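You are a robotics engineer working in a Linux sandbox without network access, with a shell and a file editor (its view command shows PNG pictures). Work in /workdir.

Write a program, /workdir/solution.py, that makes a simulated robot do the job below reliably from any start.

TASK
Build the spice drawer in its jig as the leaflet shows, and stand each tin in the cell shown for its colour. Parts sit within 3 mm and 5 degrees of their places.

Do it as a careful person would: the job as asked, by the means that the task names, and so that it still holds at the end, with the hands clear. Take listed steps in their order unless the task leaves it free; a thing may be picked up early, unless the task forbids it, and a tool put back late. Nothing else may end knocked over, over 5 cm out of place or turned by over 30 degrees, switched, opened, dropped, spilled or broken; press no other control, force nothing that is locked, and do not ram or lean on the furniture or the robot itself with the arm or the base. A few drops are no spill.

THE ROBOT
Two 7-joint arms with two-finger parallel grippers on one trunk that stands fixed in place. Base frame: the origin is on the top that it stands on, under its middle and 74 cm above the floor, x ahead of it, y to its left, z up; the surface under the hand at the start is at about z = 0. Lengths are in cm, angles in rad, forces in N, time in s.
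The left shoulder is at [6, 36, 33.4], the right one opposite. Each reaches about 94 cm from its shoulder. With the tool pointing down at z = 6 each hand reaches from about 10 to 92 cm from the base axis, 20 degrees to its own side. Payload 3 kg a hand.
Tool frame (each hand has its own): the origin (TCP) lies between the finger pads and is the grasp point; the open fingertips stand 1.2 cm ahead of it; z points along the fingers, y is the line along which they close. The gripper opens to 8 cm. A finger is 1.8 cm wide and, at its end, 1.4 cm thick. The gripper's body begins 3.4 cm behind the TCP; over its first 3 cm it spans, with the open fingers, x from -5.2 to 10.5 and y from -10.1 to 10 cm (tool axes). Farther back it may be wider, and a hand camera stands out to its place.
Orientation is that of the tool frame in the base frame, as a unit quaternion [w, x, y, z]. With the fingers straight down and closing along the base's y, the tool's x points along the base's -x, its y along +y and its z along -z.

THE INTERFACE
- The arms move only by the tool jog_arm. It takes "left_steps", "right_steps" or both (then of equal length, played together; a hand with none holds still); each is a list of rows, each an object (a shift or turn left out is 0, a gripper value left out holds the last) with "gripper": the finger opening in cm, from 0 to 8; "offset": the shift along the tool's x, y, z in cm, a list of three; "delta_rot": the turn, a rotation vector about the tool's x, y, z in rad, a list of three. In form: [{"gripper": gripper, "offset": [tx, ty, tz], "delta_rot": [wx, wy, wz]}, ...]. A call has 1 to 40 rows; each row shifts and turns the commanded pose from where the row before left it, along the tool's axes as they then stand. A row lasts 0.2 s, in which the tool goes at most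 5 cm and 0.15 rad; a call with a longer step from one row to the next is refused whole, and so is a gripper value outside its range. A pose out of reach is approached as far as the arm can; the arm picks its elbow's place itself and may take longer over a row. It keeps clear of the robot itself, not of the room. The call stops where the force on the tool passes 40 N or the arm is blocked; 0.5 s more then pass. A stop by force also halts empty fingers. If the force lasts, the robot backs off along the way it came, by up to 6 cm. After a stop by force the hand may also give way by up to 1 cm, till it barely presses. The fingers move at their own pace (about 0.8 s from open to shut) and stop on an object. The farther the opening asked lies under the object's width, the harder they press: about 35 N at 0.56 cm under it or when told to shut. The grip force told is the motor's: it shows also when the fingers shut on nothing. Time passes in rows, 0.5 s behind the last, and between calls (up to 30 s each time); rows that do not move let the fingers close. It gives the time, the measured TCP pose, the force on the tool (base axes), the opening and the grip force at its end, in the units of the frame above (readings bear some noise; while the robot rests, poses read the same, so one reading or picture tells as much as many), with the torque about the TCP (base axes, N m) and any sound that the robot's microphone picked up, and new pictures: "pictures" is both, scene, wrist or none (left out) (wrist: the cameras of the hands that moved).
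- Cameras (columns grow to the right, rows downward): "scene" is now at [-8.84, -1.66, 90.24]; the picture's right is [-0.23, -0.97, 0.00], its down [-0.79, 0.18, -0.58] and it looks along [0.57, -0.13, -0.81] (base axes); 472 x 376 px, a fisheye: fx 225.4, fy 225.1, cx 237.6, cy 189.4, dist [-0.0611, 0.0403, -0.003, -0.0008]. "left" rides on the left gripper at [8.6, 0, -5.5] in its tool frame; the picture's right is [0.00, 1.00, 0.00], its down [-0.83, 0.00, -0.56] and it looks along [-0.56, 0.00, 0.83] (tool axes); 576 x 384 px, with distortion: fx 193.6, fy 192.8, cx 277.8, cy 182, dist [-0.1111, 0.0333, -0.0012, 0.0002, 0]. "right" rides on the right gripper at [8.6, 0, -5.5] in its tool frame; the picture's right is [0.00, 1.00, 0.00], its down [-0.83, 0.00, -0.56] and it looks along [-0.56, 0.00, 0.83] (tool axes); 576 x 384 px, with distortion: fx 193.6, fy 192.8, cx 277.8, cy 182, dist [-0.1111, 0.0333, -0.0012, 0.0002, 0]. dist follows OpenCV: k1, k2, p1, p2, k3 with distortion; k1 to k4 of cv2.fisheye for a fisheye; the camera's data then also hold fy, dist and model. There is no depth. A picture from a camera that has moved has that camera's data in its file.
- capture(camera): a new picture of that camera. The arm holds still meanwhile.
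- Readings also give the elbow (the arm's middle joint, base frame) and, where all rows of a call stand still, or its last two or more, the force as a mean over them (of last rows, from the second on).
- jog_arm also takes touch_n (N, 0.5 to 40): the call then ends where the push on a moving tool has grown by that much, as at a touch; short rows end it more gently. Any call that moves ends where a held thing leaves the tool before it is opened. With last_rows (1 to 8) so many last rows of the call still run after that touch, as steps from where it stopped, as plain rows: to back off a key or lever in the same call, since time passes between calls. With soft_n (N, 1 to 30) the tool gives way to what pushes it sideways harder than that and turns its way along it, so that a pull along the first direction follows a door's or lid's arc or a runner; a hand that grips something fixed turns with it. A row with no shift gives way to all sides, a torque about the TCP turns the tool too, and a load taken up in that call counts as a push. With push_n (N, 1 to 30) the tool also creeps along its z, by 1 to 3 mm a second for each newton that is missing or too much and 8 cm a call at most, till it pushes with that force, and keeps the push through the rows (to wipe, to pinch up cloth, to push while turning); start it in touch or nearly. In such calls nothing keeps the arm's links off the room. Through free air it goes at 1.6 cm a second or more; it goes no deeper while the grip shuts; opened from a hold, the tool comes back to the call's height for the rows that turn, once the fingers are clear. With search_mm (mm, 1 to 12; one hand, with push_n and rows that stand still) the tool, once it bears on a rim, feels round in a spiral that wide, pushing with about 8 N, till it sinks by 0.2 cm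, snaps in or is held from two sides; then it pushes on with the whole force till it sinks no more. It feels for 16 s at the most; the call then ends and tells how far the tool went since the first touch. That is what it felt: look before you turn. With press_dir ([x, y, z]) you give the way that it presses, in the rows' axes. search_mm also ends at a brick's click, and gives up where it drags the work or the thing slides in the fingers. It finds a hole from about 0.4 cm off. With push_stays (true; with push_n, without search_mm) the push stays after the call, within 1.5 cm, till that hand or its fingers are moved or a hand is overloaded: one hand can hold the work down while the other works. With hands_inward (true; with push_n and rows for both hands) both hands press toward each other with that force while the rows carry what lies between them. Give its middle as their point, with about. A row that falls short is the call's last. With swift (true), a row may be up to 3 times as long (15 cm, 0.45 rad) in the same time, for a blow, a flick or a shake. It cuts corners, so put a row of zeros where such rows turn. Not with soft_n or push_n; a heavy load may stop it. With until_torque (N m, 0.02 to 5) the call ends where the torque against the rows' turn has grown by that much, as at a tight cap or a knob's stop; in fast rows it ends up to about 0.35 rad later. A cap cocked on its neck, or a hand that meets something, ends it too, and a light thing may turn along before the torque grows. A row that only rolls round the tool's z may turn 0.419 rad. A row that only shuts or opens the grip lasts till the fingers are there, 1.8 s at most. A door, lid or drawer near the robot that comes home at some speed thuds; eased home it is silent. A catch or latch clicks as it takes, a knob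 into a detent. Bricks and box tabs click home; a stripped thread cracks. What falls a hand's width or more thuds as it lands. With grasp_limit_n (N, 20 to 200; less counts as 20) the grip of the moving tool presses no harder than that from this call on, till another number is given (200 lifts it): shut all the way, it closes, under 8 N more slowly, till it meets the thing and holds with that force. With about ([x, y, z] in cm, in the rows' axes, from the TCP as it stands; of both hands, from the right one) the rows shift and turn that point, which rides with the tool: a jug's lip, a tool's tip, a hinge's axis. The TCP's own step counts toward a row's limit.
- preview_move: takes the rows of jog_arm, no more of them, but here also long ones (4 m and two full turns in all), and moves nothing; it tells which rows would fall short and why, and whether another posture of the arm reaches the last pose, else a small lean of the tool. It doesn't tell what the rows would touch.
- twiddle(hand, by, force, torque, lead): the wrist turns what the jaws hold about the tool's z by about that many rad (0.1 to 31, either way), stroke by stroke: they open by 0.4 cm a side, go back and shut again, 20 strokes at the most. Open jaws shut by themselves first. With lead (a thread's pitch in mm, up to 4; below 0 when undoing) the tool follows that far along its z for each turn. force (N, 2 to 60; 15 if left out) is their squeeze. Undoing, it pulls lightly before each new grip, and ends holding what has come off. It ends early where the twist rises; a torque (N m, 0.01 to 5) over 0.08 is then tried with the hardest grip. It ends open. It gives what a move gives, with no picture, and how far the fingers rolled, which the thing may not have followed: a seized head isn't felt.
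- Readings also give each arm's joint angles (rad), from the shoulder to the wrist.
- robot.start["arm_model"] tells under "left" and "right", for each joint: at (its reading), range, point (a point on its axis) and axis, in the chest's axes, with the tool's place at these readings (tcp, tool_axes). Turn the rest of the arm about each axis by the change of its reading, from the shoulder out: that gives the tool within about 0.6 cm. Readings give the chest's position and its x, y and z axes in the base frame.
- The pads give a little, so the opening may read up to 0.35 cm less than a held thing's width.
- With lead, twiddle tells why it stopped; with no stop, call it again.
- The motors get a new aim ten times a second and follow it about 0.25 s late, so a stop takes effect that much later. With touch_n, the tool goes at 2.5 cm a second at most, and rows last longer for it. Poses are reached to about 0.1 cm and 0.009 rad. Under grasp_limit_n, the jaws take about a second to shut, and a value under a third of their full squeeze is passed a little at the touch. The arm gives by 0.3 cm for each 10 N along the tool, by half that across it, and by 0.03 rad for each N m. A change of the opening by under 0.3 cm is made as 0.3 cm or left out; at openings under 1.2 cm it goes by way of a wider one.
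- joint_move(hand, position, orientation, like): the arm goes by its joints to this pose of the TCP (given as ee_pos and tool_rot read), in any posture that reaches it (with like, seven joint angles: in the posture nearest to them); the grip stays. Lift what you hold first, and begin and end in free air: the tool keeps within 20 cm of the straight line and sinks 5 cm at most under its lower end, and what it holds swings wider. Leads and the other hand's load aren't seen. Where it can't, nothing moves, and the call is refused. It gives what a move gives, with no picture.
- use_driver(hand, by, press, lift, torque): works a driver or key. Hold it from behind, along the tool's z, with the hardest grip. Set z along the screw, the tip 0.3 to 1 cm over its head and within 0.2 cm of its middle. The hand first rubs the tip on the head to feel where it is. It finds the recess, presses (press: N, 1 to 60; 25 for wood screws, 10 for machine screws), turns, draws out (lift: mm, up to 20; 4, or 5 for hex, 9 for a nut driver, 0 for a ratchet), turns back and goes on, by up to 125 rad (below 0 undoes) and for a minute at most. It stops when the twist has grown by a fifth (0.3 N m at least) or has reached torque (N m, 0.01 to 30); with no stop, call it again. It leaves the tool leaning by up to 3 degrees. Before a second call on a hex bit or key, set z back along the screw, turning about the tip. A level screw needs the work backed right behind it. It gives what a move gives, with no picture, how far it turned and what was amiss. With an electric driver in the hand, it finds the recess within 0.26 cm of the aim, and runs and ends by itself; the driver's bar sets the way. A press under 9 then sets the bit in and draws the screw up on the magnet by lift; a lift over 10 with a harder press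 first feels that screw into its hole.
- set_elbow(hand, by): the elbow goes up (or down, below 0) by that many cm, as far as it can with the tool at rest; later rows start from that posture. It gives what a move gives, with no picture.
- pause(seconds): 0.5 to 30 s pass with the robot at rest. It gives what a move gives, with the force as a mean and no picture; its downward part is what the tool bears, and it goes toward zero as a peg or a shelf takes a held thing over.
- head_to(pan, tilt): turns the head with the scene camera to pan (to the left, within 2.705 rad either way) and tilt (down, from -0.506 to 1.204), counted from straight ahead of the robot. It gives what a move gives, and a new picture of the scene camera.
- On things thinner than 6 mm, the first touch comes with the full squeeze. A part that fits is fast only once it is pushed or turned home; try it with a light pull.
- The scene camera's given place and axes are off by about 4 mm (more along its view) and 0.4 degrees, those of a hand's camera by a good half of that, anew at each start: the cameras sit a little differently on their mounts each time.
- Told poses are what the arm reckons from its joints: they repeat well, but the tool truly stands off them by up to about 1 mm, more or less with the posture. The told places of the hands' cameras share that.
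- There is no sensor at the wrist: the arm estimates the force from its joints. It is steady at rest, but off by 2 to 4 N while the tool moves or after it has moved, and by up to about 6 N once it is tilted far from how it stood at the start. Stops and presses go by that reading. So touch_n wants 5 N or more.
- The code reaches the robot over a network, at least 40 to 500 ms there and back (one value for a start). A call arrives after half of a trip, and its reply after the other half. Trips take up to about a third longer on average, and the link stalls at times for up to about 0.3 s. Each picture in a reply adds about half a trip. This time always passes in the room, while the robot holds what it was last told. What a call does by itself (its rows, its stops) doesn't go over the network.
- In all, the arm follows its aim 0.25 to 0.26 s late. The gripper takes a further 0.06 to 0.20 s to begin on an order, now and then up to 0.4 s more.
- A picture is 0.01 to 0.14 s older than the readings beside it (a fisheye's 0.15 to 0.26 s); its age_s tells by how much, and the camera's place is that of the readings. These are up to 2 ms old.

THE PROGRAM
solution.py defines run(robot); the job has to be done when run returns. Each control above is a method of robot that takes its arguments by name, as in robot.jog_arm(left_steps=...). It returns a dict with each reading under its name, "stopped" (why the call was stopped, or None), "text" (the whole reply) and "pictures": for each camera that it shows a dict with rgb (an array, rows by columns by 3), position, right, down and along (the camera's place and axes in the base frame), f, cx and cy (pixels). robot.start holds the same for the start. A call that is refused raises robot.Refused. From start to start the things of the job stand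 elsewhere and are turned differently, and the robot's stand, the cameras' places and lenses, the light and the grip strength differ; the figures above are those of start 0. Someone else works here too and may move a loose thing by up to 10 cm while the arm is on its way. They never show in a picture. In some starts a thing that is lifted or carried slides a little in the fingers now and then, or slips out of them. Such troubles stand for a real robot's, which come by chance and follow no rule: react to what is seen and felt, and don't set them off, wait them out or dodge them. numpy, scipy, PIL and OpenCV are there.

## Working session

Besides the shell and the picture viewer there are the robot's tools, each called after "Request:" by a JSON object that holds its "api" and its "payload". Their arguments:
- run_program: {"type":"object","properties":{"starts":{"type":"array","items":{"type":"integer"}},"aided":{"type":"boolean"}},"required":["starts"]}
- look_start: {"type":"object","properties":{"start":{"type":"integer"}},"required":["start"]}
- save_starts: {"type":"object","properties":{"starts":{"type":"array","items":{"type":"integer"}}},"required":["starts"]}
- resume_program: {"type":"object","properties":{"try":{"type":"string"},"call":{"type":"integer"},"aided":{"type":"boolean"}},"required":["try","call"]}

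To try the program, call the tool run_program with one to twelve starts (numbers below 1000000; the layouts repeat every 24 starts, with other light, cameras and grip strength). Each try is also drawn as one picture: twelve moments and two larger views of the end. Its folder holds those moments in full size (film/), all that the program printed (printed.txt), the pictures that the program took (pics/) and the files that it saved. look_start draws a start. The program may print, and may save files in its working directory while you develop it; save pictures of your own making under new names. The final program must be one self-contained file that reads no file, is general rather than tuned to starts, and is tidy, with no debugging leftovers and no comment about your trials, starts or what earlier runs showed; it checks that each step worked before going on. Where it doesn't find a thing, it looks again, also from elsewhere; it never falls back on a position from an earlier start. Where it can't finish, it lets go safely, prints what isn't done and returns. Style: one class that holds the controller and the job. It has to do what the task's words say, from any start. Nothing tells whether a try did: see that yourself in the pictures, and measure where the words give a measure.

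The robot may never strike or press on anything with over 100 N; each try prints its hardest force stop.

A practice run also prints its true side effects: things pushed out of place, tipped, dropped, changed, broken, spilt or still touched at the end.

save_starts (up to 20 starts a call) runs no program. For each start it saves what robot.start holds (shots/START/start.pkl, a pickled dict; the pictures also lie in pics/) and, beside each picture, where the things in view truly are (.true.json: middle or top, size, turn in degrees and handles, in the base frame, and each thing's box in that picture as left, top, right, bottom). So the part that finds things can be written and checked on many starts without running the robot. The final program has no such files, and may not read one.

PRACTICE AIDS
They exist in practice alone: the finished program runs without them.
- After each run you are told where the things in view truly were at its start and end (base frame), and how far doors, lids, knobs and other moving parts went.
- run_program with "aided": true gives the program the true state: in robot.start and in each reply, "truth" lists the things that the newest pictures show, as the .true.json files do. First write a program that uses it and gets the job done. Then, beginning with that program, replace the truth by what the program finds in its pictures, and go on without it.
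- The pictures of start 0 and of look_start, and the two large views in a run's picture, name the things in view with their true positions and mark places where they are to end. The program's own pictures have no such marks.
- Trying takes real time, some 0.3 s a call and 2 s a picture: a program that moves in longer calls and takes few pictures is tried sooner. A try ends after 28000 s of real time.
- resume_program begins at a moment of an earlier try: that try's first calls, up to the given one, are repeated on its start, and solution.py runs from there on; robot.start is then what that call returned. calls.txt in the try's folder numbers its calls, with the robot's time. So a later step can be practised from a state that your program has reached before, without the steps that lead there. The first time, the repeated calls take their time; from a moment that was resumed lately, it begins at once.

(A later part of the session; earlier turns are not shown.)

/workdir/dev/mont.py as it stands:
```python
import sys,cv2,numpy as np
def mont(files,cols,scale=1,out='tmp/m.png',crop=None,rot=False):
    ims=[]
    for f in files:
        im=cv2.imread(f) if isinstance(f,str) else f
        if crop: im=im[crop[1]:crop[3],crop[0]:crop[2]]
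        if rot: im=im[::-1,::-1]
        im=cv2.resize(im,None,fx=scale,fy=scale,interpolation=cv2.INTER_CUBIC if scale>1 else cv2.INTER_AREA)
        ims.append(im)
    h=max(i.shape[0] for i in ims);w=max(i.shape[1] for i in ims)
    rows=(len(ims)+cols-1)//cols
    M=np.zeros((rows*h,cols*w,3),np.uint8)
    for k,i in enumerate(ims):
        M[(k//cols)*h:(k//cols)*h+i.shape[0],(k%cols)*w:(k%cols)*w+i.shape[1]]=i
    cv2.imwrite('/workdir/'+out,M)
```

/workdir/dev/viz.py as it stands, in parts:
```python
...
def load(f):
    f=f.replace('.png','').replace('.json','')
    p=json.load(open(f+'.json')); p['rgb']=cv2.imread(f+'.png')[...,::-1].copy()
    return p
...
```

View /workdir/tmp/m.png

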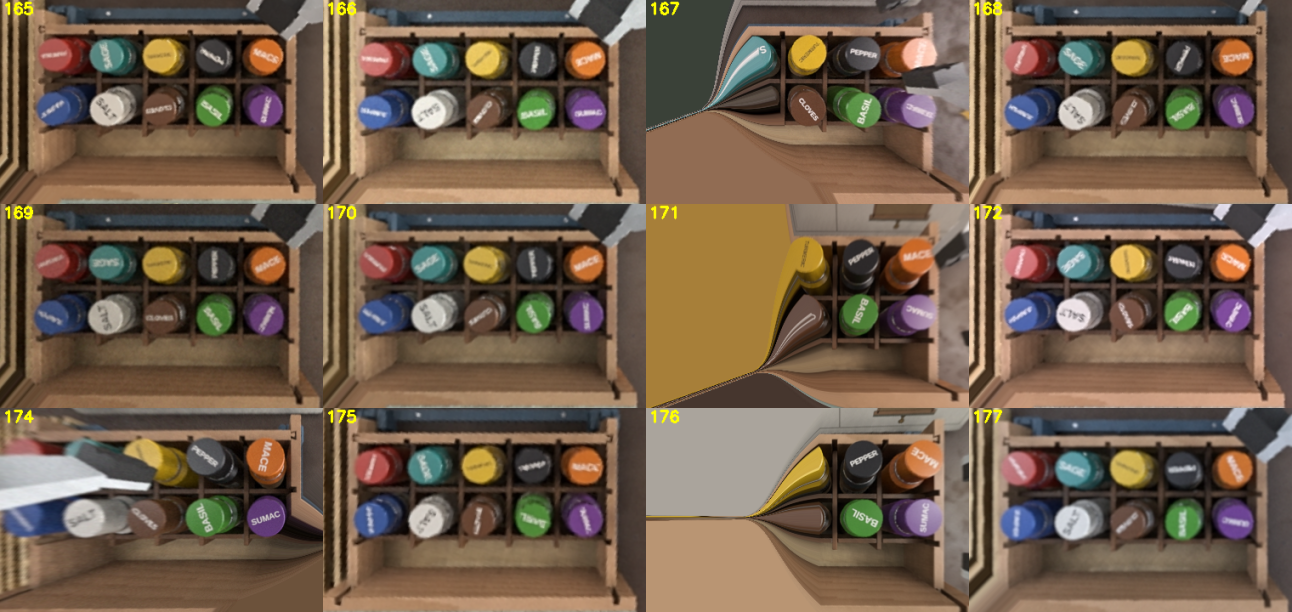

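View /workdir/runs/075_start171/film.png

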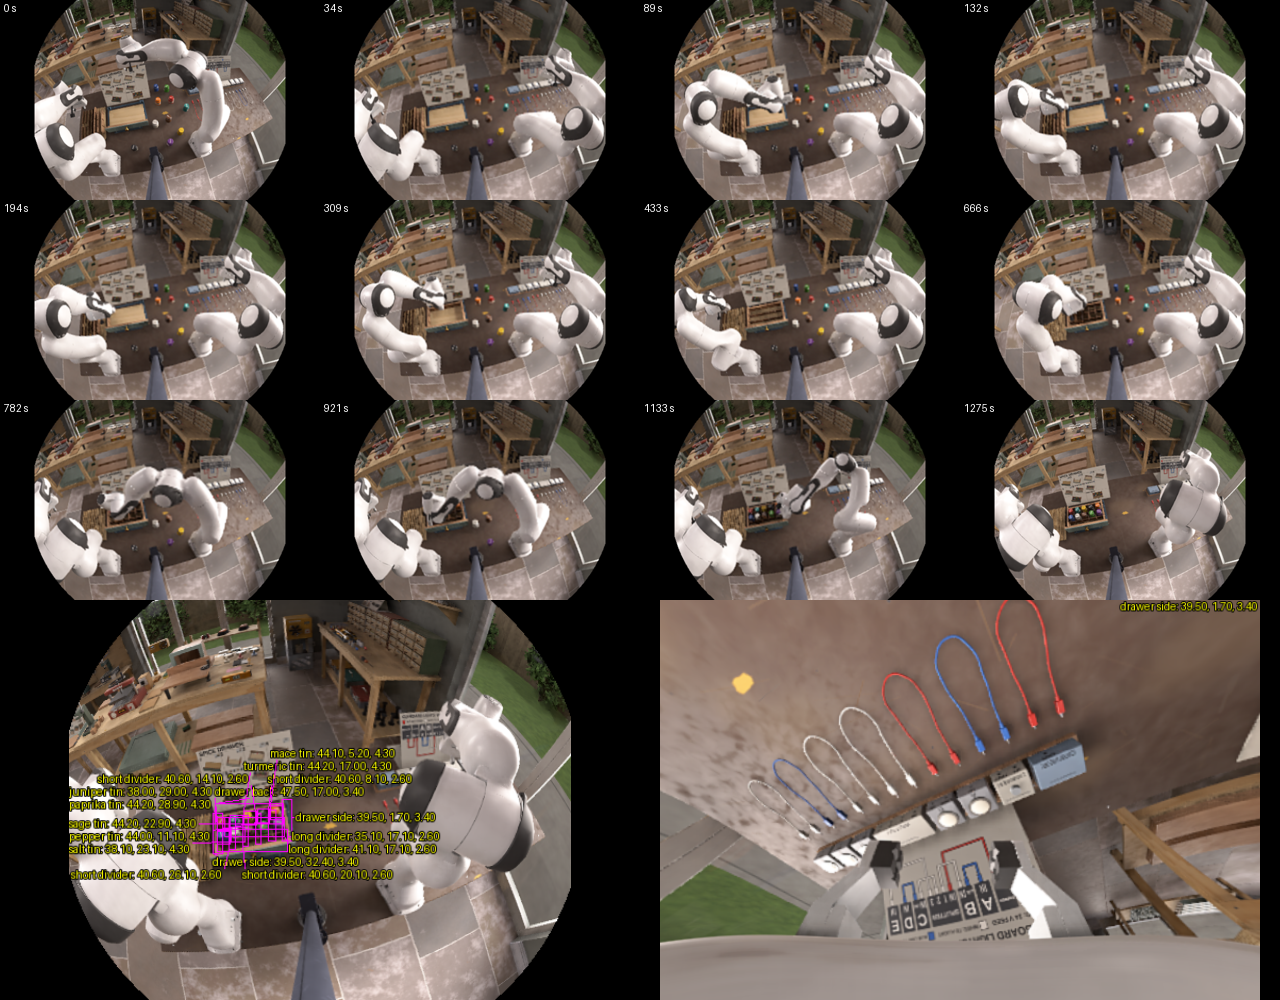

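```bash
cd /workdir && ls dev | tr '\n' ' ' && echo && for d in runs/075_start*; do echo $d $(tail -1 $d/calls.txt | cut -c1-100); done; python - <<'E'
import json,glob
f=sorted(glob.glob('/workdir/shots/*/pics/*scene*.true.json')+glob.glob('/workdir/shots/*/*scene*.true.json'))[:1]
print(f)
if f:
    t=json.load(open(f[0])); print(type(t), len(t)); print(str(t)[:900]); 
    L=t if isinstance(t,list) else t.get('things',t)
    print([x.get('name') for x in L])
E
```

```text
c1.py chaos.py chaos_b.py chaos_c.py chaos_t.py collect.py cover.py dragtest.py drops.py e1.py e2.py e3.py e4.py e5.py e6.py e7.py e8.py e9.py ed.py ends.py f1.py f2.py f3.py f4.py f5.py f6.py fk.py fresh.py ft.py g1.py g2.py g3.py g4.py gather.py griptest.py h1.py h2.py h3.py h4.py harvest.py harvest2.py harvest3.py hb.py hc.py hm.py hn.py jq.py k1.py k2.py k3.py k4.py k5.py k6.py k7.py k8.py k9.py kin.py lane.py lane2.py lg.py lib.py looks.py m1.py m2.py m3.py m4.py m5.py m6.py m7.py mont.py mv.py n1.py n2.py n3.py n4.py n5.py o1.py o2.py old_fallen.py oracle.py p1.py p2.py p3.py pb.py pc.py plot.py q1.py q10.py q11.py q2.py q3.py q4.py q5.py q6.py q7.py q8.py q9.py r1.py res.py rk.py rk2.py rp.py s1.py same.py selfie.py sh.py sites.py sl.py sl2.py snap.py spikes.py spy.py t0.py tb.sh tins_only.py tq.sh tr.py tt.sh tv.sh viz.py x1.py x2.py y1.py y2.py z1.py 
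runs/075_start165 560 1000.0 s jog_arm
runs/075_start166 599 914.5 s jog_arm
runs/075_start167 718 1101.0 s jog_arm
runs/075_start168 646 1076.0 s jog_arm
runs/075_start169 720 1363.2 s joint_move
runs/075_start170 922 1500.3 s jog_arm
runs/075_start171 629 1275.0 s jog_arm
runs/075_start172 596 949.3 s jog_arm
runs/075_start174 664 1180.0 s jog_arm
runs/075_start175 606 1193.6 s joint_move
runs/075_start176 650 997.1 s jog_arm
runs/075_start177 603 1119.2 s jog_arm
['/workdir/shots/0/pics/000_scene.true.json']
<class 'dict'> 2
{'time_s': 0.0, 'things': [{'name': 'drawer side', 'centre': [37.1, 38.5, 3.2], 'size': [20.8, 1.2, 5.2], 'yaw': 0.0, 'tilt': 0, 'foot_top_z': [0.6, 5.8], 'box': [122, 214, 134, 260]}, {'name': 'drawer side', 'centre': [37.1, 42.2, 3.2], 'size': [20.8, 1.2, 5.2], 'yaw': 0.0, 'tilt': 180, 'foot_top_z': [0.6, 5.8], 'box': [114, 215, 128, 261]}, {'name': 'drawer back', 'centre': [37.5, 45.9, 3.2], 'size': [30.5, 1.2, 5.2], 'yaw': 0.0, 'tilt': 0, 'foot_top_z': [0.6, 5.8], 'box': [106, 208, 123, 263]}, {'name': 'long divider', 'centre': [37.5, 49.6, 2.4], 'size': [30.5, 0.6, 3.6], 'yaw': 0.0, 'tilt': 0, 'foot_top_z': [0.6, 4.2], 'box': [102, 210, 117, 263]}, {'name': 'long divider', 'centre': [37.5, 53.3, 2.4], 'size': [30.5, 0.6, 3.6], 'yaw': 0.0, 'tilt': 0, 'foot_top_z': [0.6, 4.2], 'box': [94, 212, 111, 266]}, {'name': 'short divider', 'centre': [29.0, 57.0, 2.4], 'size': [13.4, 0.6, 3.6],
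['drawer side', 'drawer side', 'drawer back', 'long divider', 'long divider', 'short divider', 'short divider', 'short divider', 'short divider', 'paprika tin', 'sage tin', 'turmeric tin', 'pepper tin', 'mace tin', 'juniper tin', 'salt tin']
```

```bash
cd /workdir && cat > dev/measure.py <<'E'
import numpy as np
def run(robot):
    seen = {}
    def note(reply):
        truth = reply.get("truth") or []
        truth = truth.get("things", []) if isinstance(truth, dict) else truth
        for t in truth:
            if "tin" in t["name"]:
                seen[t["name"]] = (t["centre"], t.get("tilt"))
    note(robot.start)
    note(robot.head_to(pan=0.0, tilt=0.95))
    for tilt in (0.6, 0.2):
        for pan in np.arange(-0.5, -1.9, -0.07):
            note(robot.head_to(pan=float(pan), tilt=tilt))
            if len(seen) == 10:
                break
        if len(seen) == 10:
            break
    for name in ("cloves tin", "basil tin", "sumac tin"):
        print(name, seen.get(name))
    print(pan, tilt)
E
cp dev/measure.py solution.py
```

```text
(no output)
```

Request:
{"api": "resume_program", "payload": {"try": "075_start171", "call": 629, "aided": true}}

```text
start 171: the program ran to its end; ended at 1305 s after 17 calls; force stops 0; side effects: none; picture: runs/076_start171/film.png
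truly, at the start (base frame, cm): drawer side middle [37.1, 38.5, 3.2], turned 0.0 degrees; drawer side middle [37.1, 42.2, 3.2], turned 0.0 degrees; drawer back middle [37.5, 45.9, 3.2], turned 0.0 degrees; long divider middle [37.5, 49.6, 2.4], turned 0.0 degrees; long divider middle [37.5, 53.3, 2.4], turned 0.0 degrees; short divider middle [29.0, 57.0, 2.4], turned 0.0 degrees; short divider middle [29.0, 60.7, 2.4], turned 0.0 degrees; short divider middle [45.9, 57.0, 2.4], turned 0.0 degrees; short divider middle [45.9, 60.7, 2.4], turned 0.0 degrees; paprika tin middle [45.0, -23.8, 3.5], turned -83.0 degrees; sage tin middle [34.3, -33.7, 3.5], turned -7.0 degrees; turmeric tin middle [15.3, -22.8, 3.5], turned 59.0 degrees; pepper tin middle [10.6, 13.7, 3.5], turned -29.0 degrees; mace tin middle [46.2, -12.4, 3.5], turned -100.0 degrees; juniper tin middle [61.2, -13.9, 3.5], turned 146.0 degrees; salt tin middle [26.4, -5.6, 3.5], turned -109.0 degrees
truly, at the end (base frame, cm): drawer side middle [39.5, 32.4, 3.4], turned 0.0 degrees; drawer side middle [39.5, 1.7, 3.4], turned 0.0 degrees; drawer back middle [47.5, 17.0, 3.4], turned -90.0 degrees; long divider middle [41.1, 17.1, 2.6], turned -90.0 degrees; long divider middle [35.1, 17.1, 2.6], turned -90.0 degrees; short divider middle [40.6, 20.1, 2.6], turned -1.0 degrees; short divider middle [40.6, 26.1, 2.6], turned 0.0 degrees; short divider middle [40.6, 8.1, 2.6], turned -1.0 degrees; short divider middle [40.6, 14.1, 2.6], turned -1.0 degrees; paprika tin middle [44.2, 28.9, 4.3], turned -31.0 degrees; mace tin middle [44.1, 5.2, 4.3], turned -81.0 degrees; juniper tin middle [38.0, 29.0, 4.3], turned -174.0 degrees; salt tin middle [38.1, 23.1, 4.3], turned -109.0 degrees; cloves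 tin middle [38.1, 17.2, 4.3], turned 63.0 degrees; basil tin middle [38.2, 11.1, 4.3], turned 157.0 degrees; sumac tin middle [38.2, 4.9, 4.3], turned 71.0 degrees
cloves tin ([38.1, 17.2, 4.3], 0)
basil tin ([38.2, 11.1, 4.3], 0)
sumac tin ([38.2, 4.9, 4.3], 0)
-1.550000000000001 0.6
```

```bash
cd /workdir && cp tmp/final_075.py solution.py && cat dev/ft.py && sed -n 108,366p solution.py
```

```text
import sys,glob,json,os,pickle,time; sys.path.insert(0,'/workdir/dev')
exec(compile(''.join(open(_f).read() for _f in sorted(glob.glob('/workdir/src/[a-z]_*.py'))),'/workdir/solution.py','exec'))
from mont import mont
np.set_printoptions(precision=3,suppress=True,linewidth=170)
def load(f):
    f=f.replace('.png','').replace('.json','')
    p=json.load(open(f+'.json')); p['rgb']=cv2.imread(f+'.png')[...,::-1].copy()
    return p
def start(i): return pickle.load(open(f'/workdir/shots/{i}/start.pkl','rb'))
def told_mount(d,h):
    T=pose(d[h+'_ee_pos']); T[:3,:3]=Rotation.from_matrix(np.array(d['arm_model'][h]['tool_axes']).T).as_matrix()
    return inverse(T)@told_pose(d['pictures'][h])
def handview(f,M,mp,w,sig=(.05,.05,.05,.0015,.0015,.0015)):
    p=load(f); tool=make_frame(told_pose(p)@inverse(M),play=make_play(sig),shape=gripper_shape(w))
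    v=make_view(p,make_frame(M,tool,mp),tool); v.name=f
    return v
def sceneview(f):
    p=load(f) if isinstance(f,str) else f
    return make_view(p,make_frame(told_pose(p),play=make_play((.4,.4,.5,.005,.005,.005))))
def overlay(v,s=2,reach=3,rot=True):
    im=cv2.resize(np.clip(v.rgb,0,255).astype(np.uint8)[...,::-1],None,fx=s,fy=s,interpolation=cv2.INTER_CUBIC)
    for b,(P,A,L) in zip(v.bodies,visible_edges(v) if v.bodies else []):
        if not len(P): continue
        T=world(b); px,n=edge_normals(v,carry(T,P),A@T[:3,:3].T); o,t=snap(v,px,n,reach)
        for a,nn,oo,tt in zip(px,n,o,t):
            c=(0,255,0) if abs(oo)<1.2 and tt>.15 else (0,0,255) if tt>.15 else (255,0,0)
            f=lambda q:tuple(int(round(x*16)) for x in (q+.5)*s-.5)
            cv2.circle(im,f(a),18,c,-1,cv2.LINE_AA,4)
            if tt>.15: cv2.line(im,f(a),f(a+nn*oo),(0,255,255),1,cv2.LINE_AA,4)
    return im[::-1,::-1].copy() if rot and not v.fisheye else im
def edge_table(views,shape,reach=4,minn=8):
    D={}
    for v in views:
        for b,(P,A,L) in zip(v.bodies,visible_edges(v)):
            if b.shape is not shape or not len(P): continue
            T=world(b); W=carry(T,P); px,n=edge_normals(v,W,A@T[:3,:3].T); o,t=snap(v,px,n,reach)
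            rate=((project(v,W+0.001*np.eye(3)[:,None])-px)*n).sum(-1).T/0.001@T[:3,:3]
            for k in range(len(P)):
                if t[k]>.2: D.setdefault(L[k],[]).append(np.r_[rate[k],o[k],t[k]])
    for l,r in sorted(D.items()):
        r=np.array(r)
        if len(r)<minn: continue
        x=np.zeros(3)
        for _ in range(8):
            w=r[:,4]/(1+((r[:,3]-r[:,:3]@x)/.7)**2); H=r[:,:3].T@(r[:,:3]*w[:,None])+np.eye(3)*60; x=np.linalg.solve(H,r[:,:3].T@(w*r[:,3]))
        P=shape.points[shape.lines==l]
        print('xyz'[shape.axes[shape.lines==l][0].argmax()],np.round(P.mean(0),2),len(r),'shift',np.round(x,2),'sd',np.round(np.sqrt(np.diag(np.linalg.inv(H))),2),'mad %.2f'%np.median(np.abs(r[:,3]-r[:,:3]@x)))
JY={6:-3,13:-3,14:-3,15:-3,16:-3,17:-3,19:-3,5:2,9:2,0:17,3:17,11:17,7:27}
def JJ(i):
    i%=24
    return (25. if i in (8,17) else 30.),float(JY.get(i,7))
RECS={int(f.split('start')[1].split('/')[0]):f for f in sorted(glob.glob('/workdir/runs/01[12]_start*/rec.pkl'))}
def rec(i):
    r=pickle.load(open(RECS[i],'rb')); mp={h:make_play((.17,.17,.17,.003,.003,.003)) for h in ('left','right')}; V=[]
    for tag,h,p,w,ql,qr in r['pics']:
        if h=='scene': v=sceneview(p)
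        else:
            M=told_mount(r['start'],h); tool=make_frame(told_pose(p)@inverse(M),play=make_play((.05,.05,.05,.0015,.0015,.0015)),shape=gripper_shape(max(w,.1)))
            v=make_view(p,make_frame(M,tool,mp[h]),tool)
        v.tag=tag; v.hand=h; v.q={'left':ql,'right':qr}; V.append(v)
    return r,V,mp
def bgr(v): 
    im=v.rgb.astype(np.uint8)[...,::-1]
    return im if v.fisheye else im[::-1,::-1]
def calib(i):
    r,V,mp=rec(i); jig=make_frame(pose((*JJ(i),0)),play=make_play((1,1,0,0,0,.01)),shape=DRAWER); face=make_frame(np.eye(4),jig,shape=FACE); fx=make_frame(np.eye(4),jig,shape=FIXTURES)
    for v in V: v.bodies=[jig,face]; v.screens+=[fx]
    W=[v for v in V if not v.fisheye]
    fit(W,[jig.play,*mp.values()]+[v.tool.play for v in W],(6,4,3,2))
    fit(V[:1],[V[0].camera.play],(4,3,2))
    return r,V,mp,jig
def plane(v,o,u,w,nu,nv):
    g=np.asarray(o,float)+np.arange(nu)[None,:,None]*np.asarray(u,float)+np.arange(nv)[:,None,None]*np.asarray(w,float)
    return sample(v.rgb,project(v,g)).astype(np.uint8)[...,::-1].copy()
class Yes:
    class Refused(Exception): pass
    def preview_move(s, **k): return {'text': 'fine'}
def state(name):
    job = Job.__new__(Job); vars(job).update(pickle.load(open(f'/workdir/tmp/st_{name}.pkl', 'rb'))); job.robot = Yes()
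    for t in job.tins:
        t.shape = TIN
        if t.frame: t.frame.shape = TIN
    return job
    keep = np.abs(shape.axes[:, 0]) < 0.9
    return Record(blocks=shape.blocks, points=shape.points[keep], axes=shape.axes[keep], lines=shape.lines[keep])


def make_play(sigma=0.0):
    """How far a frame stands off its supposed pose (shift, turn), and how far it may."""
    return Record(off=np.zeros(6), sigma=np.zeros(6) + sigma)


def make_frame(local, parent=None, play=None, shape=None):
    return Record(local=local, parent=parent, play=play or make_play(), shape=shape)


def relative(frame):
    return frame.local @ pose(frame.play.off[:3], frame.play.off[3:])


def world(frame):
    return world(frame.parent) @ relative(frame) if frame.parent else relative(frame)


def rebase(frame, sigma=None):
    """Take the frame's present pose as its supposed one."""
    frame.local, frame.play.off = relative(frame), np.zeros(6)
    if sigma is not None:
        frame.play.sigma = np.zeros(6) + sigma


def chain(frame):
    return [frame] + chain(frame.parent) if frame else []


def meets(body, eye, points):
    """On the way from the eye (0) to each point (1) and on: where the body is met."""
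    back = inverse(world(body))
    eye = carry(back, eye)
    rates, first = 1 / ((carry(back, points) - eye).T.copy() + 1e-9), np.full(len(points), np.inf)
    for low, high in (body.shape.blocks + [0.01, -0.01] - eye[:, None]).transpose(0, 2, 1)[..., None]:
        a, b = low * rates, high * rates
        enter, leave = np.minimum(a, b).max(0), np.maximum(a, b).min(0)
        first = np.where((enter < leave) & (leave > 0) & (enter < first), enter, first)
    return first


# ---------------------------------------------------------------- pictures

def told_pose(picture):
    T = pose(picture['position'])
    T[:3, :3] = Rotation.from_matrix(np.c_[picture['right'], picture['down'], picture['along']]).as_matrix()
    return T


def make_view(picture, camera, tool=None):
    """A picture with its camera's frame, the bodies to match in it, and the screens that only stand in the way."""
    return Record(rgb=picture['rgb'].astype(np.float32), camera=camera, tool=tool, bodies=[],
                  screens=[tool] if tool else [], fisheye=picture.get('model') == 'fisheye',
                  focal=np.array([picture['f'], picture.get('fy', picture['f'])]),
                  centre=np.array([picture['cx'], picture['cy']]), dist=np.array(picture['dist'], float))


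def eye_of(view):
    return world(view.camera)[:3, 3]


def project(view, points):
    x, y, z = np.moveaxis(carry(inverse(world(view.camera)), points), -1, 0)
    if view.fisheye:
        r = np.hypot(x, y) + 1e-9
        angle = np.minimum(np.arctan2(r, z), 1.5)
        gain = angle * np.polyval(np.r_[view.dist[::-1], 1], angle ** 2) / r
        return np.stack([x * gain, y * gain], -1) * view.focal + view.centre
    k1, k2, p1, p2, k3 = view.dist
    z = np.maximum(z, 0.2 * np.hypot(x, y) + 1e-6)
    x, y = x / z, y / z
    r2 = x * x + y * y
    gain = 1 + r2 * (k1 + r2 * (k2 + r2 * k3))
    return np.stack([x * gain + 2 * p1 * x * y + p2 * (r2 + 2 * x * x),
                     y * gain + 2 * p2 * x * y + p1 * (r2 + 2 * y * y)], -1) * view.focal + view.centre


def sample(image, pixels):
    """The image's values at an array of pixel places."""
    flat = pixels.reshape(-1, 2).astype(np.float32)
    grid = np.pad(flat, ((0, 1024 - len(flat) % 1024), (0, 0))).reshape(-1, 1024, 2)
    values = cv2.remap(image, grid, None, cv2.INTER_LINEAR, borderMode=cv2.BORDER_REPLICATE)
    return values.reshape(-1, image.shape[2])[:len(flat)].reshape(*pixels.shape[:-1], image.shape[2])


def in_picture(view, pixels):
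    inside = ((pixels > 4) & (pixels < np.array(view.rgb.shape[1::-1]) - 5)).all(-1)
    if view.fisheye:
        inside &= np.linalg.norm((pixels - view.centre) / view.focal, axis=-1) < 0.98
    return inside


def sees(view, points):
    seen, eye = in_picture(view, project(view, points)), eye_of(view)
    for body in view.bodies + view.screens:
        seen[seen] = meets(body, eye, points[seen]) >= 1
    return seen


def edge_normals(view, points, axes):
    """Where edge points lie in the picture, and the direction across the edge there."""
    pixels = project(view, points)
    along = project(view, points + 0.01 * axes) - pixels
    along /= np.linalg.norm(along, axis=-1, keepdims=True) + 1e-12
    return pixels, along[..., ::-1] * [1, -1]


def visible_edges(view, gap=2.5, pitch=5):
    """For each body the edge points in sight that no like edge runs close to: points, directions, line numbers."""
    found = []
    for body in view.bodies:
        T = world(body)
        points, axes = carry(T, body.shape.points), body.shape.axes @ T[:3, :3].T
        rays = points - eye_of(view)
        broadside = np.abs((rays * axes).sum(1)) < 0.96 * np.linalg.norm(rays, axis=1)
        index = np.flatnonzero(sees(view, points) & broadside)
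        found.append((index, *edge_normals(view, points[index], axes[index])))
    pixels, normals = (np.concatenate([f[i] for f in found]) for i in (1, 2))
    i, j = cKDTree(pixels).query_pairs(gap + 2.5, output_type='ndarray').T
    apart = np.abs(((pixels[j] - pixels[i]) * normals[i]).sum(1))
    close = (apart > 0.7) & (apart < gap) & (np.abs((normals[i] * normals[j]).sum(1)) > 0.9)
    alone = ~np.isin(np.arange(len(pixels)), np.r_[i[close], j[close]])
    edges = []
    for body, (index, pixels, _) in zip(view.bodies, found):
        keep, alone = alone[:len(index)], alone[len(index):]
        cells = np.c_[body.shape.lines[index], pixels // pitch][keep]
        index = index[keep][np.unique(cells, axis=0, return_index=True)[1]]
        edges.append((body.shape.points[index], body.shape.axes[index], body.shape.lines[index]))
    return edges


def snap(view, pixels, normals, reach):
    """The offset along each normal to the likeliest colour step, and how far to trust it (0 to 1)."""
    steps = np.arange(-reach - 3, reach + 3.01, 0.5)
    normals = normals[:, None, None]
    across = pixels[:, None, None] + normals * steps[:, None, None]
    strip = sample(view.rgb, across + normals[..., ::-1] * [1, -1] * np.array([[-1.5], [0], [1.5]])).mean(2)
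    slope = 2 * np.linalg.norm(gaussian_filter1d(strip, 1.6, axis=1, order=1, mode='nearest'), axis=-1)
    clear = slope / (0.025 * strip.mean((1, 2)) + 1.5)[:, None]
    peak = (slope >= np.roll(slope, 1, 1)) & (slope >= np.roll(slope, -1, 1)) & (np.abs(steps) <= reach)
    best = (peak * np.sqrt(clear) * np.exp(-(steps / reach) ** 2)).argmax(1).clip(1, len(steps) - 2)
    row = np.arange(len(pixels))
    before, top, after = (slope[row, best + k] for k in (-1, 0, 1))
    offset = steps[best] + 0.25 * ((after - before) / np.maximum(2 * top - before - after, 1e-6)).clip(-1, 1)
    return offset, peak[row, best] * ((clear[row, best] - 0.6) / 2).clip(0, 1)


def slopes_of(view, blur):
    """The picture's colour gradients, in units of what just shows as an edge."""
    image = cv2.GaussianBlur(view.rgb, (0, 0), blur)
    unit = (0.025 * cv2.GaussianBlur(image.mean(-1), (0, 0), 3) + 1.5)[..., None] * 8 / max(blur, 1)
    return [cv2.Sobel(image, cv2.CV_32F, a, 1 - a) / unit for a in (1, 0)]


def support(view, points, axes, slopes):
    """For each edge point whether the picture shows an edge there that runs its way (1) or across it (-1)."""
    pixels, normals = edge_normals(view, points, axes)
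    du, dv = (sample(s, pixels) for s in slopes)
    across = np.linalg.norm(du * normals[..., :1] + dv * normals[..., 1:], axis=-1)
    along = np.linalg.norm(du * normals[..., 1:] - dv * normals[..., :1], axis=-1)
    return in_picture(view, pixels) * (across - along) / (np.hypot(across, along) + 1)


def grid(*ranges):
    return np.stack(np.meshgrid(*ranges, indexing='ij'), -1).reshape(-1, len(ranges)).astype(float)


def span(half, step):
    return np.arange(-round(half / step), round(half / step) + 1) * step


def offsets_of(x=(0,), y=(0,), z=(0,), pitch=(0,), yaw=(0,)):
    return grid(x, y, z, [0], pitch, yaw)


def search(views, body, offsets, blur=1.3, handle=None, sigma=1000.0):
    """Move the body, by its own frame or one that carries it, by that one of the offsets (shift, turn) at which its
    edges show best. Offsets beyond sigma need clear evidence."""
    handle = handle or body
    T, turns = world(handle), Rotation.from_rotvec(offsets[:, 3:]).as_matrix().transpose(0, 2, 1)
    inner, total = inverse(T) @ world(body), -0.4 * np.log1p(((offsets / sigma) ** 2).sum(1))
    for view in views:
        points, axes, lines = next(e for b, e in zip(view.bodies, visible_edges(view, 1, 7)) if b is body)
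        points, axes, slopes = carry(inner, points), axes @ inner[:3, :3].T, slopes_of(view, blur)
        for part in np.array_split(np.arange(len(offsets)), 1 + len(offsets) * len(points) // 300000):
            total[part] += support(view, carry(T, points @ turns[part] + offsets[part, None, :3]),
                                   axes @ turns[part] @ T[:3, :3].T, slopes) @ np.bincount(lines)[lines] ** -0.5
    best = offsets[total.argmax()]
    rebase(handle)
    handle.local = handle.local @ pose(best[:3], best[3:])
    return total.max()


def fit(views, plays, reaches=(4, 3, 2)):
    """Adjust the plays till the bodies' edges lie on those in the views. Leaves each body's share of found edges."""
    plays = list({id(play): play for play in plays}.values())
    slots = {id(play): slice(6 * k, 6 * k + 6) for k, play in enumerate(plays)}
    prior = np.concatenate([np.maximum(play.sigma, 1e-6) for play in plays]) ** -2.0
    for reach in reaches:
        matches = []
        for view in views:
            for body, (points, axes, lines) in zip(view.bodies, visible_edges(view)):
                body.hits = []
                if len(points):
                    T = world(body)
                    pixels, normals = edge_normals(view, carry(T, points), axes @ T[:3, :3].T)
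                    offset, trust = snap(view, pixels, normals, reach)
                    crowd = 1 + np.bincount(lines)[lines] / 6
                    matches.append((view, body, points, pixels + normals * offset[:, None], normals, trust, crowd))
        for last in (False, False, True):
            H, g = np.diag(prior), -prior * np.concatenate([play.off for play in plays])
            for view, body, points, goals, normals, trust, crowd in matches:
                points = carry(world(body), points)
                pixels = project(view, points)
                miss = ((goals - pixels) * normals).sum(1)
                rate = ((project(view, points + 0.001 * np.eye(3)[:, None]) - pixels) * normals).sum(-1).T / 0.001
                J = np.zeros((len(points), len(prior)))
                for sign, frames in ((1, chain(body)), (-1, chain(view.camera))):
                    for frame in (f for f in frames if id(f.play) in slots):
                        T = world(frame)
                        J[:, slots[id(frame.play)]] += sign * np.c_[
                            rate @ T[:3, :3] @ pose(turn=-frame.play.off[3:])[:3, :3],
                            np.cross(points - T[:3, 3], rate) @ T[:3, :3]]
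                weight = 2 * trust / crowd / (1 + (miss / (0.35 * reach)) ** 2)
                H += J.T @ (J * weight[:, None])
                g += J.T @ (weight * miss)
                if last:
                    body.hits.extend((np.abs(miss) < 1.2) & (trust > 0.15))
            step = np.linalg.solve(H, g)
            for play in plays:
                play.off += step[slots[id(play)]]


def found_share(*bodies):
    hits = [hit for body in bodies for hit in body.hits]
    return sum(hits) / max(len(hits), 15)


def edge_merit(views):
    """How well the edges of the views' bodies show, from 0 to 1."""
    shown = []
    for view in views:
        for body, (points, axes, _) in zip(view.bodies, visible_edges(view, 1, 3)):
            if len(points):
                T = world(body)
                offset, trust = snap(view, *edge_normals(view, carry(T, points), axes @ T[:3, :3].T), 3)
                shown.extend(np.sqrt(trust) * np.exp(-offset ** 2))
    return sum(shown) / (len(shown) + 8 * len(views))

# ---------------------------------------------------------------- the kit
# The jig's frame lies on the table under the middle of the drawer front's inner face, x towards the back.
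# A board's frame lies in the middle of its lower edge, x along it.

STRAIGHT_IN = [(0, -0.25, 0), (0, -1.25, 0)]
ONE_END_FIRST = [(-0.25, 0.05, 0.012), (-0.25, -0.35, 0.025), (0.12, -0.35, 0.025), (0.12, -0.75, 0), (0, -1.25, 0)]
```

```bash
cd /workdir && sed -n 366,612p solution.py
```

```text
def mirrored(*boxes):
    return list(boxes) + [(x0, x1, -y1, -y0, z0, z1) for x0, x1, y0, y1, z0, z1 in boxes]


def notches(places, y0, y1, z0, z1, half=0.35):
    return [(x - half, x + half, y0, y1, z0, z1) for x in places]


def divider_shape(half, slots, chamfered, mouth):
    """A divider whose top is chamfered to that distance on both sides of some places."""
    return make_shape([(-half, half, -0.3, 0.3, 0, 3.6)], slots + notches(chamfered, -0.3, 0.3, 3.45, 3.6, mouth),
                      vague=notches(np.add.outer(chamfered, (-mouth, mouth)).ravel(), -1, 1, 3.4, 3.5, 0.05))


def side_shape(inner):
    return make_shape([(-9.6, 10.4, -0.6, 0.6, 0, 5.2), (-10.4, -9.6, -0.3, 0.3, 0, 5.2)],
                      notches((-4.3, 1.7, 8), 0, 0.6 * inner, 0, 5.2),
                      vague=[(7.4, 8.6, -1, 1, -1, 6), (-11, -9.61, -1, 1, -1, 6)])


def joined(a, b):
    return Record(lines=np.r_[a.lines, b.lines + a.lines.max() + 1],
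                  **{key: np.r_[getattr(a, key), getattr(b, key)] for key in ('blocks', 'points', 'axes')})


def make_board(name, shape, racked, place, yaw=0.0, grip=0.0, entries=((6.0, 0),), way_in=STRAIGHT_IN, drop=0.0,
               twin=None):
    """A board with its places in rack and drawer, and how it is handled.

    grip: where along it the fingers go. entries: the heights of its foot at which it meets slots, each with a shift
    along it that keeps its shoulder free. way_in: its shifts along and down, and its tilts, from just over a slot on.
    drop: how far over the floor the hand must leave it to stay off the drawer's front. twin: an axis about which it
    may be turned round."""
    low, high = shape.blocks[:, :, 0].min(0), shape.blocks[:, :, 1].max(0)
    middle = pose((0, 0, high[2] / 2))
    twins = [pose()] + ([middle @ pose(turn=np.pi * np.array(twin)) @ inverse(middle)] if twin else [])
    return Record(name=name, shape=shape, half=high[0], thick=high[1] - low[1], height=high[2], twins=twins,
                  racked=pose((*racked, RACK_FLOOR)), seated=pose((*place, FLOOR), (0, 0, yaw)),
                  grip=grip, entries=entries, way_in=way_in, drop=drop, lane=None, marks=None, tries=0, balks=0,
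                  tried=[], frame=None, lost=None, steps=0, astray=False, done=False)


def make_boards():
    """The boards in the order of the leaflet."""
    side = dict(grip=-1.0, entries=((FRONT_TOP, 0.25), (3.7, -0.02)))
    across, short = dict(yaw=-np.pi / 2, way_in=ONE_END_FIRST), dict(grip=2.15, entries=((6.0, -0.1), (2.6, 0)))
    return [make_board('left side', LEFT_SIDE, (7.1, 21.5), (9.6, 15.3), **side),
            make_board('right side', RIGHT_SIDE, (7.1, 25.2), (9.6, -15.3), **side),
            make_board('back', BACK, (7.5, 28.9), (17.6, 0), twin=(0, 1, 0), **across),
            make_board('rear long divider', LONG, (7.5, 32.6), (11.3, 0), twin=(0, 0, 1), **across),
            make_board('front long divider', LONG, (7.5, 36.3), (5.3, 0), twin=(0, 0, 1), drop=1.3, **across)] + [
        make_board(f'short divider {k + 1}', SHORT, racked, (10.65, 6 * k - 9), **short)
        for k, racked in enumerate([(15.9, 40), (15.9, 43.7), (-1, 40), (-1, 43.7)])]


FLOOR, RACK_FLOOR, FRONT_TOP = 0.8, 0.6, 8.2
SLOTS = (-9, -3, 3, 9)
DRAWER = joined(make_shape([(0, 18.25, -15.9, 15.9, 0, FLOOR), (-1.6, 0, -17.5, 17.5, 0, FRONT_TOP)],
                           mirrored((-0.83, 0, 14.95, 15.65, FLOOR, FRONT_TOP))),
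                make_shape([(-2.07, -1.6, -17.5, 17.5, 0, FRONT_TOP)]))
RACK = make_shape([(-8.4, 23.2, y, y + 0.8, 0, 1.8) for k, half in enumerate([0.7] * 3 + [0.4] * 4)
                   for y in 21.5 + 3.7 * k + np.array([half, -half - 0.8])] + [(-8.4, 23.2, 20, 44.9, 0, RACK_FLOOR)],
                  vague=[(-9, 24, 19, 46, -1, 1.7)], spacing=0.7)
FITTINGS = make_shape([(-5.5, -2.07, -2, 2, 2, 6)] + mirrored((18.1, 21.5, 13.6, 17.2, 0, 3.6)), spacing=50)
FRONT = make_shape([(-1.62, 0.02, -17.52, 17.52, FLOOR, FRONT_TOP + 0.02)], spacing=50)
FULL_DRAWER = make_shape([(-2, 18, -16, 16, 0, 7.8)], spacing=50)
MAST = [(-4.5, 4.5, -2, 2, 0, 7), (-2, 2, -4.5, 4.5, 0, 7), (-3.5, 3.5, -3.5, 3.5, 0, 7), (-7, 7, -3, 3, 7, 10.5)]
TRUNK = make_shape(MAST + [(-5, 2, -2, 2, 10, 22)] + mirrored((-1, 13, 29, 43, 0, 22)), spacing=50)
LEFT_SIDE, RIGHT_SIDE = side_shape(-1), side_shape(1)
BACK = make_shape([(-14.7, 14.7, -0.6, 0.6, 0, 5.2), (-15.25, 15.25, -0.3, 0.3, 0, 5.2)],
                  notches(SLOTS, -0.6, -0.05, 0, 5.2),
                  vague=[(14.6, 16, -1, 1, -1, 6), (-16, -14.6, -1, 1, -1, 6)])
LONG = divider_shape(15.23, notches(SLOTS, -0.3, 0.3, 1.77, 3.6), SLOTS, 0.5)
SHORT = divider_shape(6.7, notches((-5.35, 0.65), -0.3, 0.3, 0, 1.83), (-6.7, 6.7), 0.15)


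def gripper_shape(opening):
    """What of the hand shows in its own camera, a little enlarged, in the tool's frame."""
    half = opening / 2
    return make_shape([(-3.4, 3.4, -10.2, 10.2, -9, -3.3)] + mirrored(
        (-1.1, 1.1, half - 0.02, half + 1.6, -1.2, 1.4), (-1.25, 1.25, half + 0.2, half + 2.3, -2.2, -1.2),
        (-1.25, 1.25, half + 0.2, half + 2.9, -3.3, -2.2)), spacing=50)


def colour_steps(view, points):
    """The colour steps along rows of points in the tool's frame, each scaled to under 1."""
    image = np.log(cv2.GaussianBlur(view.rgb, (0, 0), 0.8) + 12)
    steps = 30 * np.diff(sample(image, project(view, carry(world(view.tool), points))), axis=-2)
    return steps / (np.linalg.norm(steps, axis=-1, keepdims=True) + 1)


def top_marks(board, view):
    """How the top of a held board shows in the hand's camera, along two rows."""
    ends = carry(relative(board.frame), grid((-board.half - 0.15, board.half + 0.15), [0], [board.height]))
    eye, top = relative(view.camera)[:3, 3], ends[:, 2].mean()
    xs = eye[0] - (top - eye[2]) * np.tan(np.arange(-0.15, 1.27, 0.005))
    xs = xs[(xs > ends[:, 0].min()) & (xs < ends[:, 0].max())]
    points = np.array([grid(xs, [side * board.thick], [top]) for side in (-0.3, 0.3)])
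    return Record(points=points, steps=colour_steps(view, points), slid=0.0)


def slip_of(marks, view):
    """How a board has moved in the fingers since its marks were noted: along, down, and in tilt.

    What shows behind a notch changes, so a step may have turned round. A board seldom moves up."""
    slips = grid(span(0.5, 0.05), span(0.7, 0.1) + 0.4, span(0.24, 0.01))
    x, y, z = np.moveaxis(marks.points, -1, 0)
    scores = 0.4 * slips[:, 1].clip(None, 0) - 0.03 * np.log1p(((slips / (0.1, 0.05, 0.02)) ** 2).sum(1))
    for part in np.array_split(np.arange(len(slips)), 20):
        along, down, tilt = slips[part].T[:, :, None, None]
        c, s = np.cos(tilt), np.sin(tilt)
        steps = colour_steps(view, np.stack([along + c * x + s * z, y + 0 * c, down + c * z - s * x], -1))
        likeness = (steps * marks.steps).sum(-1)
        scores[part] += np.maximum(likeness, -0.3 * likeness).sum((1, 2)) / (marks.steps ** 2).sum()
    return slips[scores.argmax()]

# ---------------------------------------------------------------- tins

TIN_TOP, TIN_RADIUS, CAP_RADIUS = 6.9, 2.3, 1.9


def ring(radius, z, angles):
    return np.c_[radius * np.cos(angles), radius * np.sin(angles), np.full(len(angles), z)]


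def tin_shape(step, *arcs):
    """The edges that a tin shows to an eye in the direction of its x: its outline, and arcs (radius, height, middle,
    half angle) of its rims."""
    points, axes = [], []
    for radius, z, middle, half in arcs:
        for angles in np.array_split(middle + span(half, step / radius), round(half * 1.3)):
            points.append(ring(radius, z, angles))
            axes.append(ring(1, 0, angles + np.pi / 2))
    for radius, z, half in ((TIN_RADIUS, 2.5, 1.9), (CAP_RADIUS, 6.05, 0.5)):
        for y in (-radius, radius):
            points.append(grid([0], [y], z + span(half, step)))
            axes.append(np.tile([0, 0, 1.0], (len(points[-1]), 1)))
    blocks = [[(-r * a, r * a), (-r * b, r * b), (0.05, top)] for r, top in ((TIN_RADIUS, 4.7), (CAP_RADIUS, 6.85))
              for a, b in ((0.88, 0.35), (0.35, 0.88), (0.67, 0.67))]
    lines = np.repeat(np.arange(len(points)), [len(p) for p in points])
    return Record(points=np.concatenate(points), axes=np.concatenate(axes), lines=lines, blocks=np.array(blocks))


TIN, ROUGH_TIN = (tin_shape(step, (1.87, TIN_TOP, 0, 3.1), (TIN_RADIUS, 0, 0, 1)) for step in (0.2, 0.9))
NEAR_TIN = tin_shape(0.2, (1.87, 6.8, np.pi, 2))
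FALLEN_TIN = tin_shape(0.2, (1.85, 6.85, 0, 3.1), (2.25, 0.05, 0, 3.1))
TIN_SURFACE = np.concatenate([ring(radius, z, span(3, 0.3)) for radius, z in (
    (1, 0), (TIN_RADIUS, 0), (TIN_RADIUS, 1.2), (TIN_RADIUS, 2.4), (TIN_RADIUS, 3.6), (TIN_RADIUS, 4.8),
    (CAP_RADIUS, 6), (CAP_RADIUS, TIN_TOP), (0.8, TIN_TOP))])


def make_tin(name, cell):
    """A tin with its cell, its colours as seen so far, the grips that were tried on it where it stands, the names
    of the tins that were moved aside for it, and the shift that it lacked at the inspection."""
    return Record(name=name, shape=TIN, height=TIN_TOP, cell=cell, colours=np.zeros((0, 3)), hold=None, tried=[],
                  ousted=[], miss=None, frame=None, lost=None, steps=0, done=False)


def stands(T):
    return T[2, 2] > 0.99


def tidied(T):
    """A tin's measured pose with its y level; upright, and on the table or the drawer's floor, if it nearly is."""
    x, y, z = T[:3, 2]
    if stands(T):
        foot = carry(T, (0, 0, TIN_TOP / 2)) - (0, 0, TIN_TOP / 2)
        return pose((*foot[:2], next((level for level in (0, FLOOR) if abs(foot[2] - level) < 0.4), foot[2])))
    return pose(T[:3, 3], (0, 0, np.arctan2(y, x))) @ pose(turn=(0, np.arccos(z) if z > -0.99 else np.pi, 0))


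def facing(view, tin, shape=TIN):
    """The tin as a body for this view."""
    x, y, _ = carry(inverse(world(tin)), eye_of(view))
    return make_frame(pose(turn=(0, 0, np.arctan2(y, x))), tin, shape=shape)


def turned_to(eye, feet, vectors):
    """Vectors of the tin's shape, turned as the eye sees them on a tin at each of these feet."""
    way = eye[:2] - feet[:, :2]
    c, s = (way / np.linalg.norm(way, axis=1, keepdims=True).clip(1e-6)).T[:, :, None]
    x, y, z = vectors.T
    return np.stack([c * x - s * y, s * x + c * y, z + 0 * c], -1)


def tin_scores(view, feet):
    """How well a tin standing at each foot point would suit the picture; nan where its cap is out of sight."""
    eye, slopes = eye_of(view), slopes_of(view, 1.0)
    seen = np.flatnonzero(np.all([sees(view, feet + p) for p in ring(2, TIN_TOP, np.arange(4) * np.pi / 2)], 0))
    scores = np.full(len(feet), np.nan)
    rim = ROUGH_TIN.points[:, 2] == TIN_TOP
    for part in np.array_split(seen, 1 + len(seen) // 8000):
        points = turned_to(eye, feet[part], ROUGH_TIN.points) + feet[part, None]
        shown = support(view, points, turned_to(eye, feet[part], ROUGH_TIN.axes), slopes)
        slant = (np.linalg.norm(eye[:2] - feet[part, :2], axis=1) / (eye[2] - 3) * 1.5).clip(0, 1) / 2
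        scores[part] = shown[:, rim].mean(1) * (1 - slant) + shown[:, ~rim].mean(1) * slant
    return scores


def tin_map(views, xs, ys):
    """A grid of foot points, and how well a tin at each would suit all these views."""
    feet = grid(xs, ys, [0])
    scores = np.array([tin_scores(view, feet) for view in views]).reshape(len(views), len(xs), len(ys))
    seen = ~np.isnan(scores)
    scores = maximum_filter(np.nan_to_num(scores), (1, 3, 3))
    return feet, cv2.GaussianBlur(((scores * seen).sum(0) + 0.15) / (seen.sum(0) + 1), (0, 0), 0.7).ravel()


def peaks(feet, scores, count):
    """The best few foot points, no two closer than tins can stand, with their scores."""
    scores, found = scores.copy(), []
    for _ in range(count):
        found.append((feet[scores.argmax()], scores.max()))
        scores[np.linalg.norm(feet - found[-1][0], axis=1) < 4.4] = -1
    return found


def colours_on(view, tin, heights):
    """The colours that show on a tin's cap, and at these heights on its side."""
    angles = span(0.8, 0.1)
    points = carry(world(facing(view, tin)), np.concatenate(
        [ring(TIN_RADIUS + 0.05, z, angles) for z in heights] + [ring(CAP_RADIUS + 0.05, 6.1, angles)]))
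    return sample(view.rgb, project(view, points[sees(view, points)]))


def tin_colour(view, tin):
    """The median colour of the unlabelled bands of a tin's side, or nan where too little of them shows."""
    colours = colours_on(view, tin, (0.6, 3.9, 4.2))
    return np.median(colours, 0) if len(colours) > 25 else np.full(3, np.nan)


def note_colours(view, tin):
    points = carry(world(tin.frame), ring(1.4, TIN_TOP, span(3, 0.2)))
    tin.colours = np.r_[tin.colours, colours_on(view, tin.frame, (0.6, 1.4, 2.2, 3, 3.8, 4.3)),
                        sample(view.rgb, project(view, points[sees(view, points)]))]


# ---------------------------------------------------------------- the leaflet
# It leans back behind the jig. Its last panel shows the drawer from above, a coloured disc in each cell.

PAGE = make_shape([(0, 0.2, -21.1, 21.1, 0.35, 30.9)], spacing=0.5)
PAGE_LEAN = 0.52
PANEL = np.array([0, -10.1, 5.2])
CELLS = [(x, y) for x in (14.3, 8.3) for y in (12, 6, 0, -6, -12)]
```

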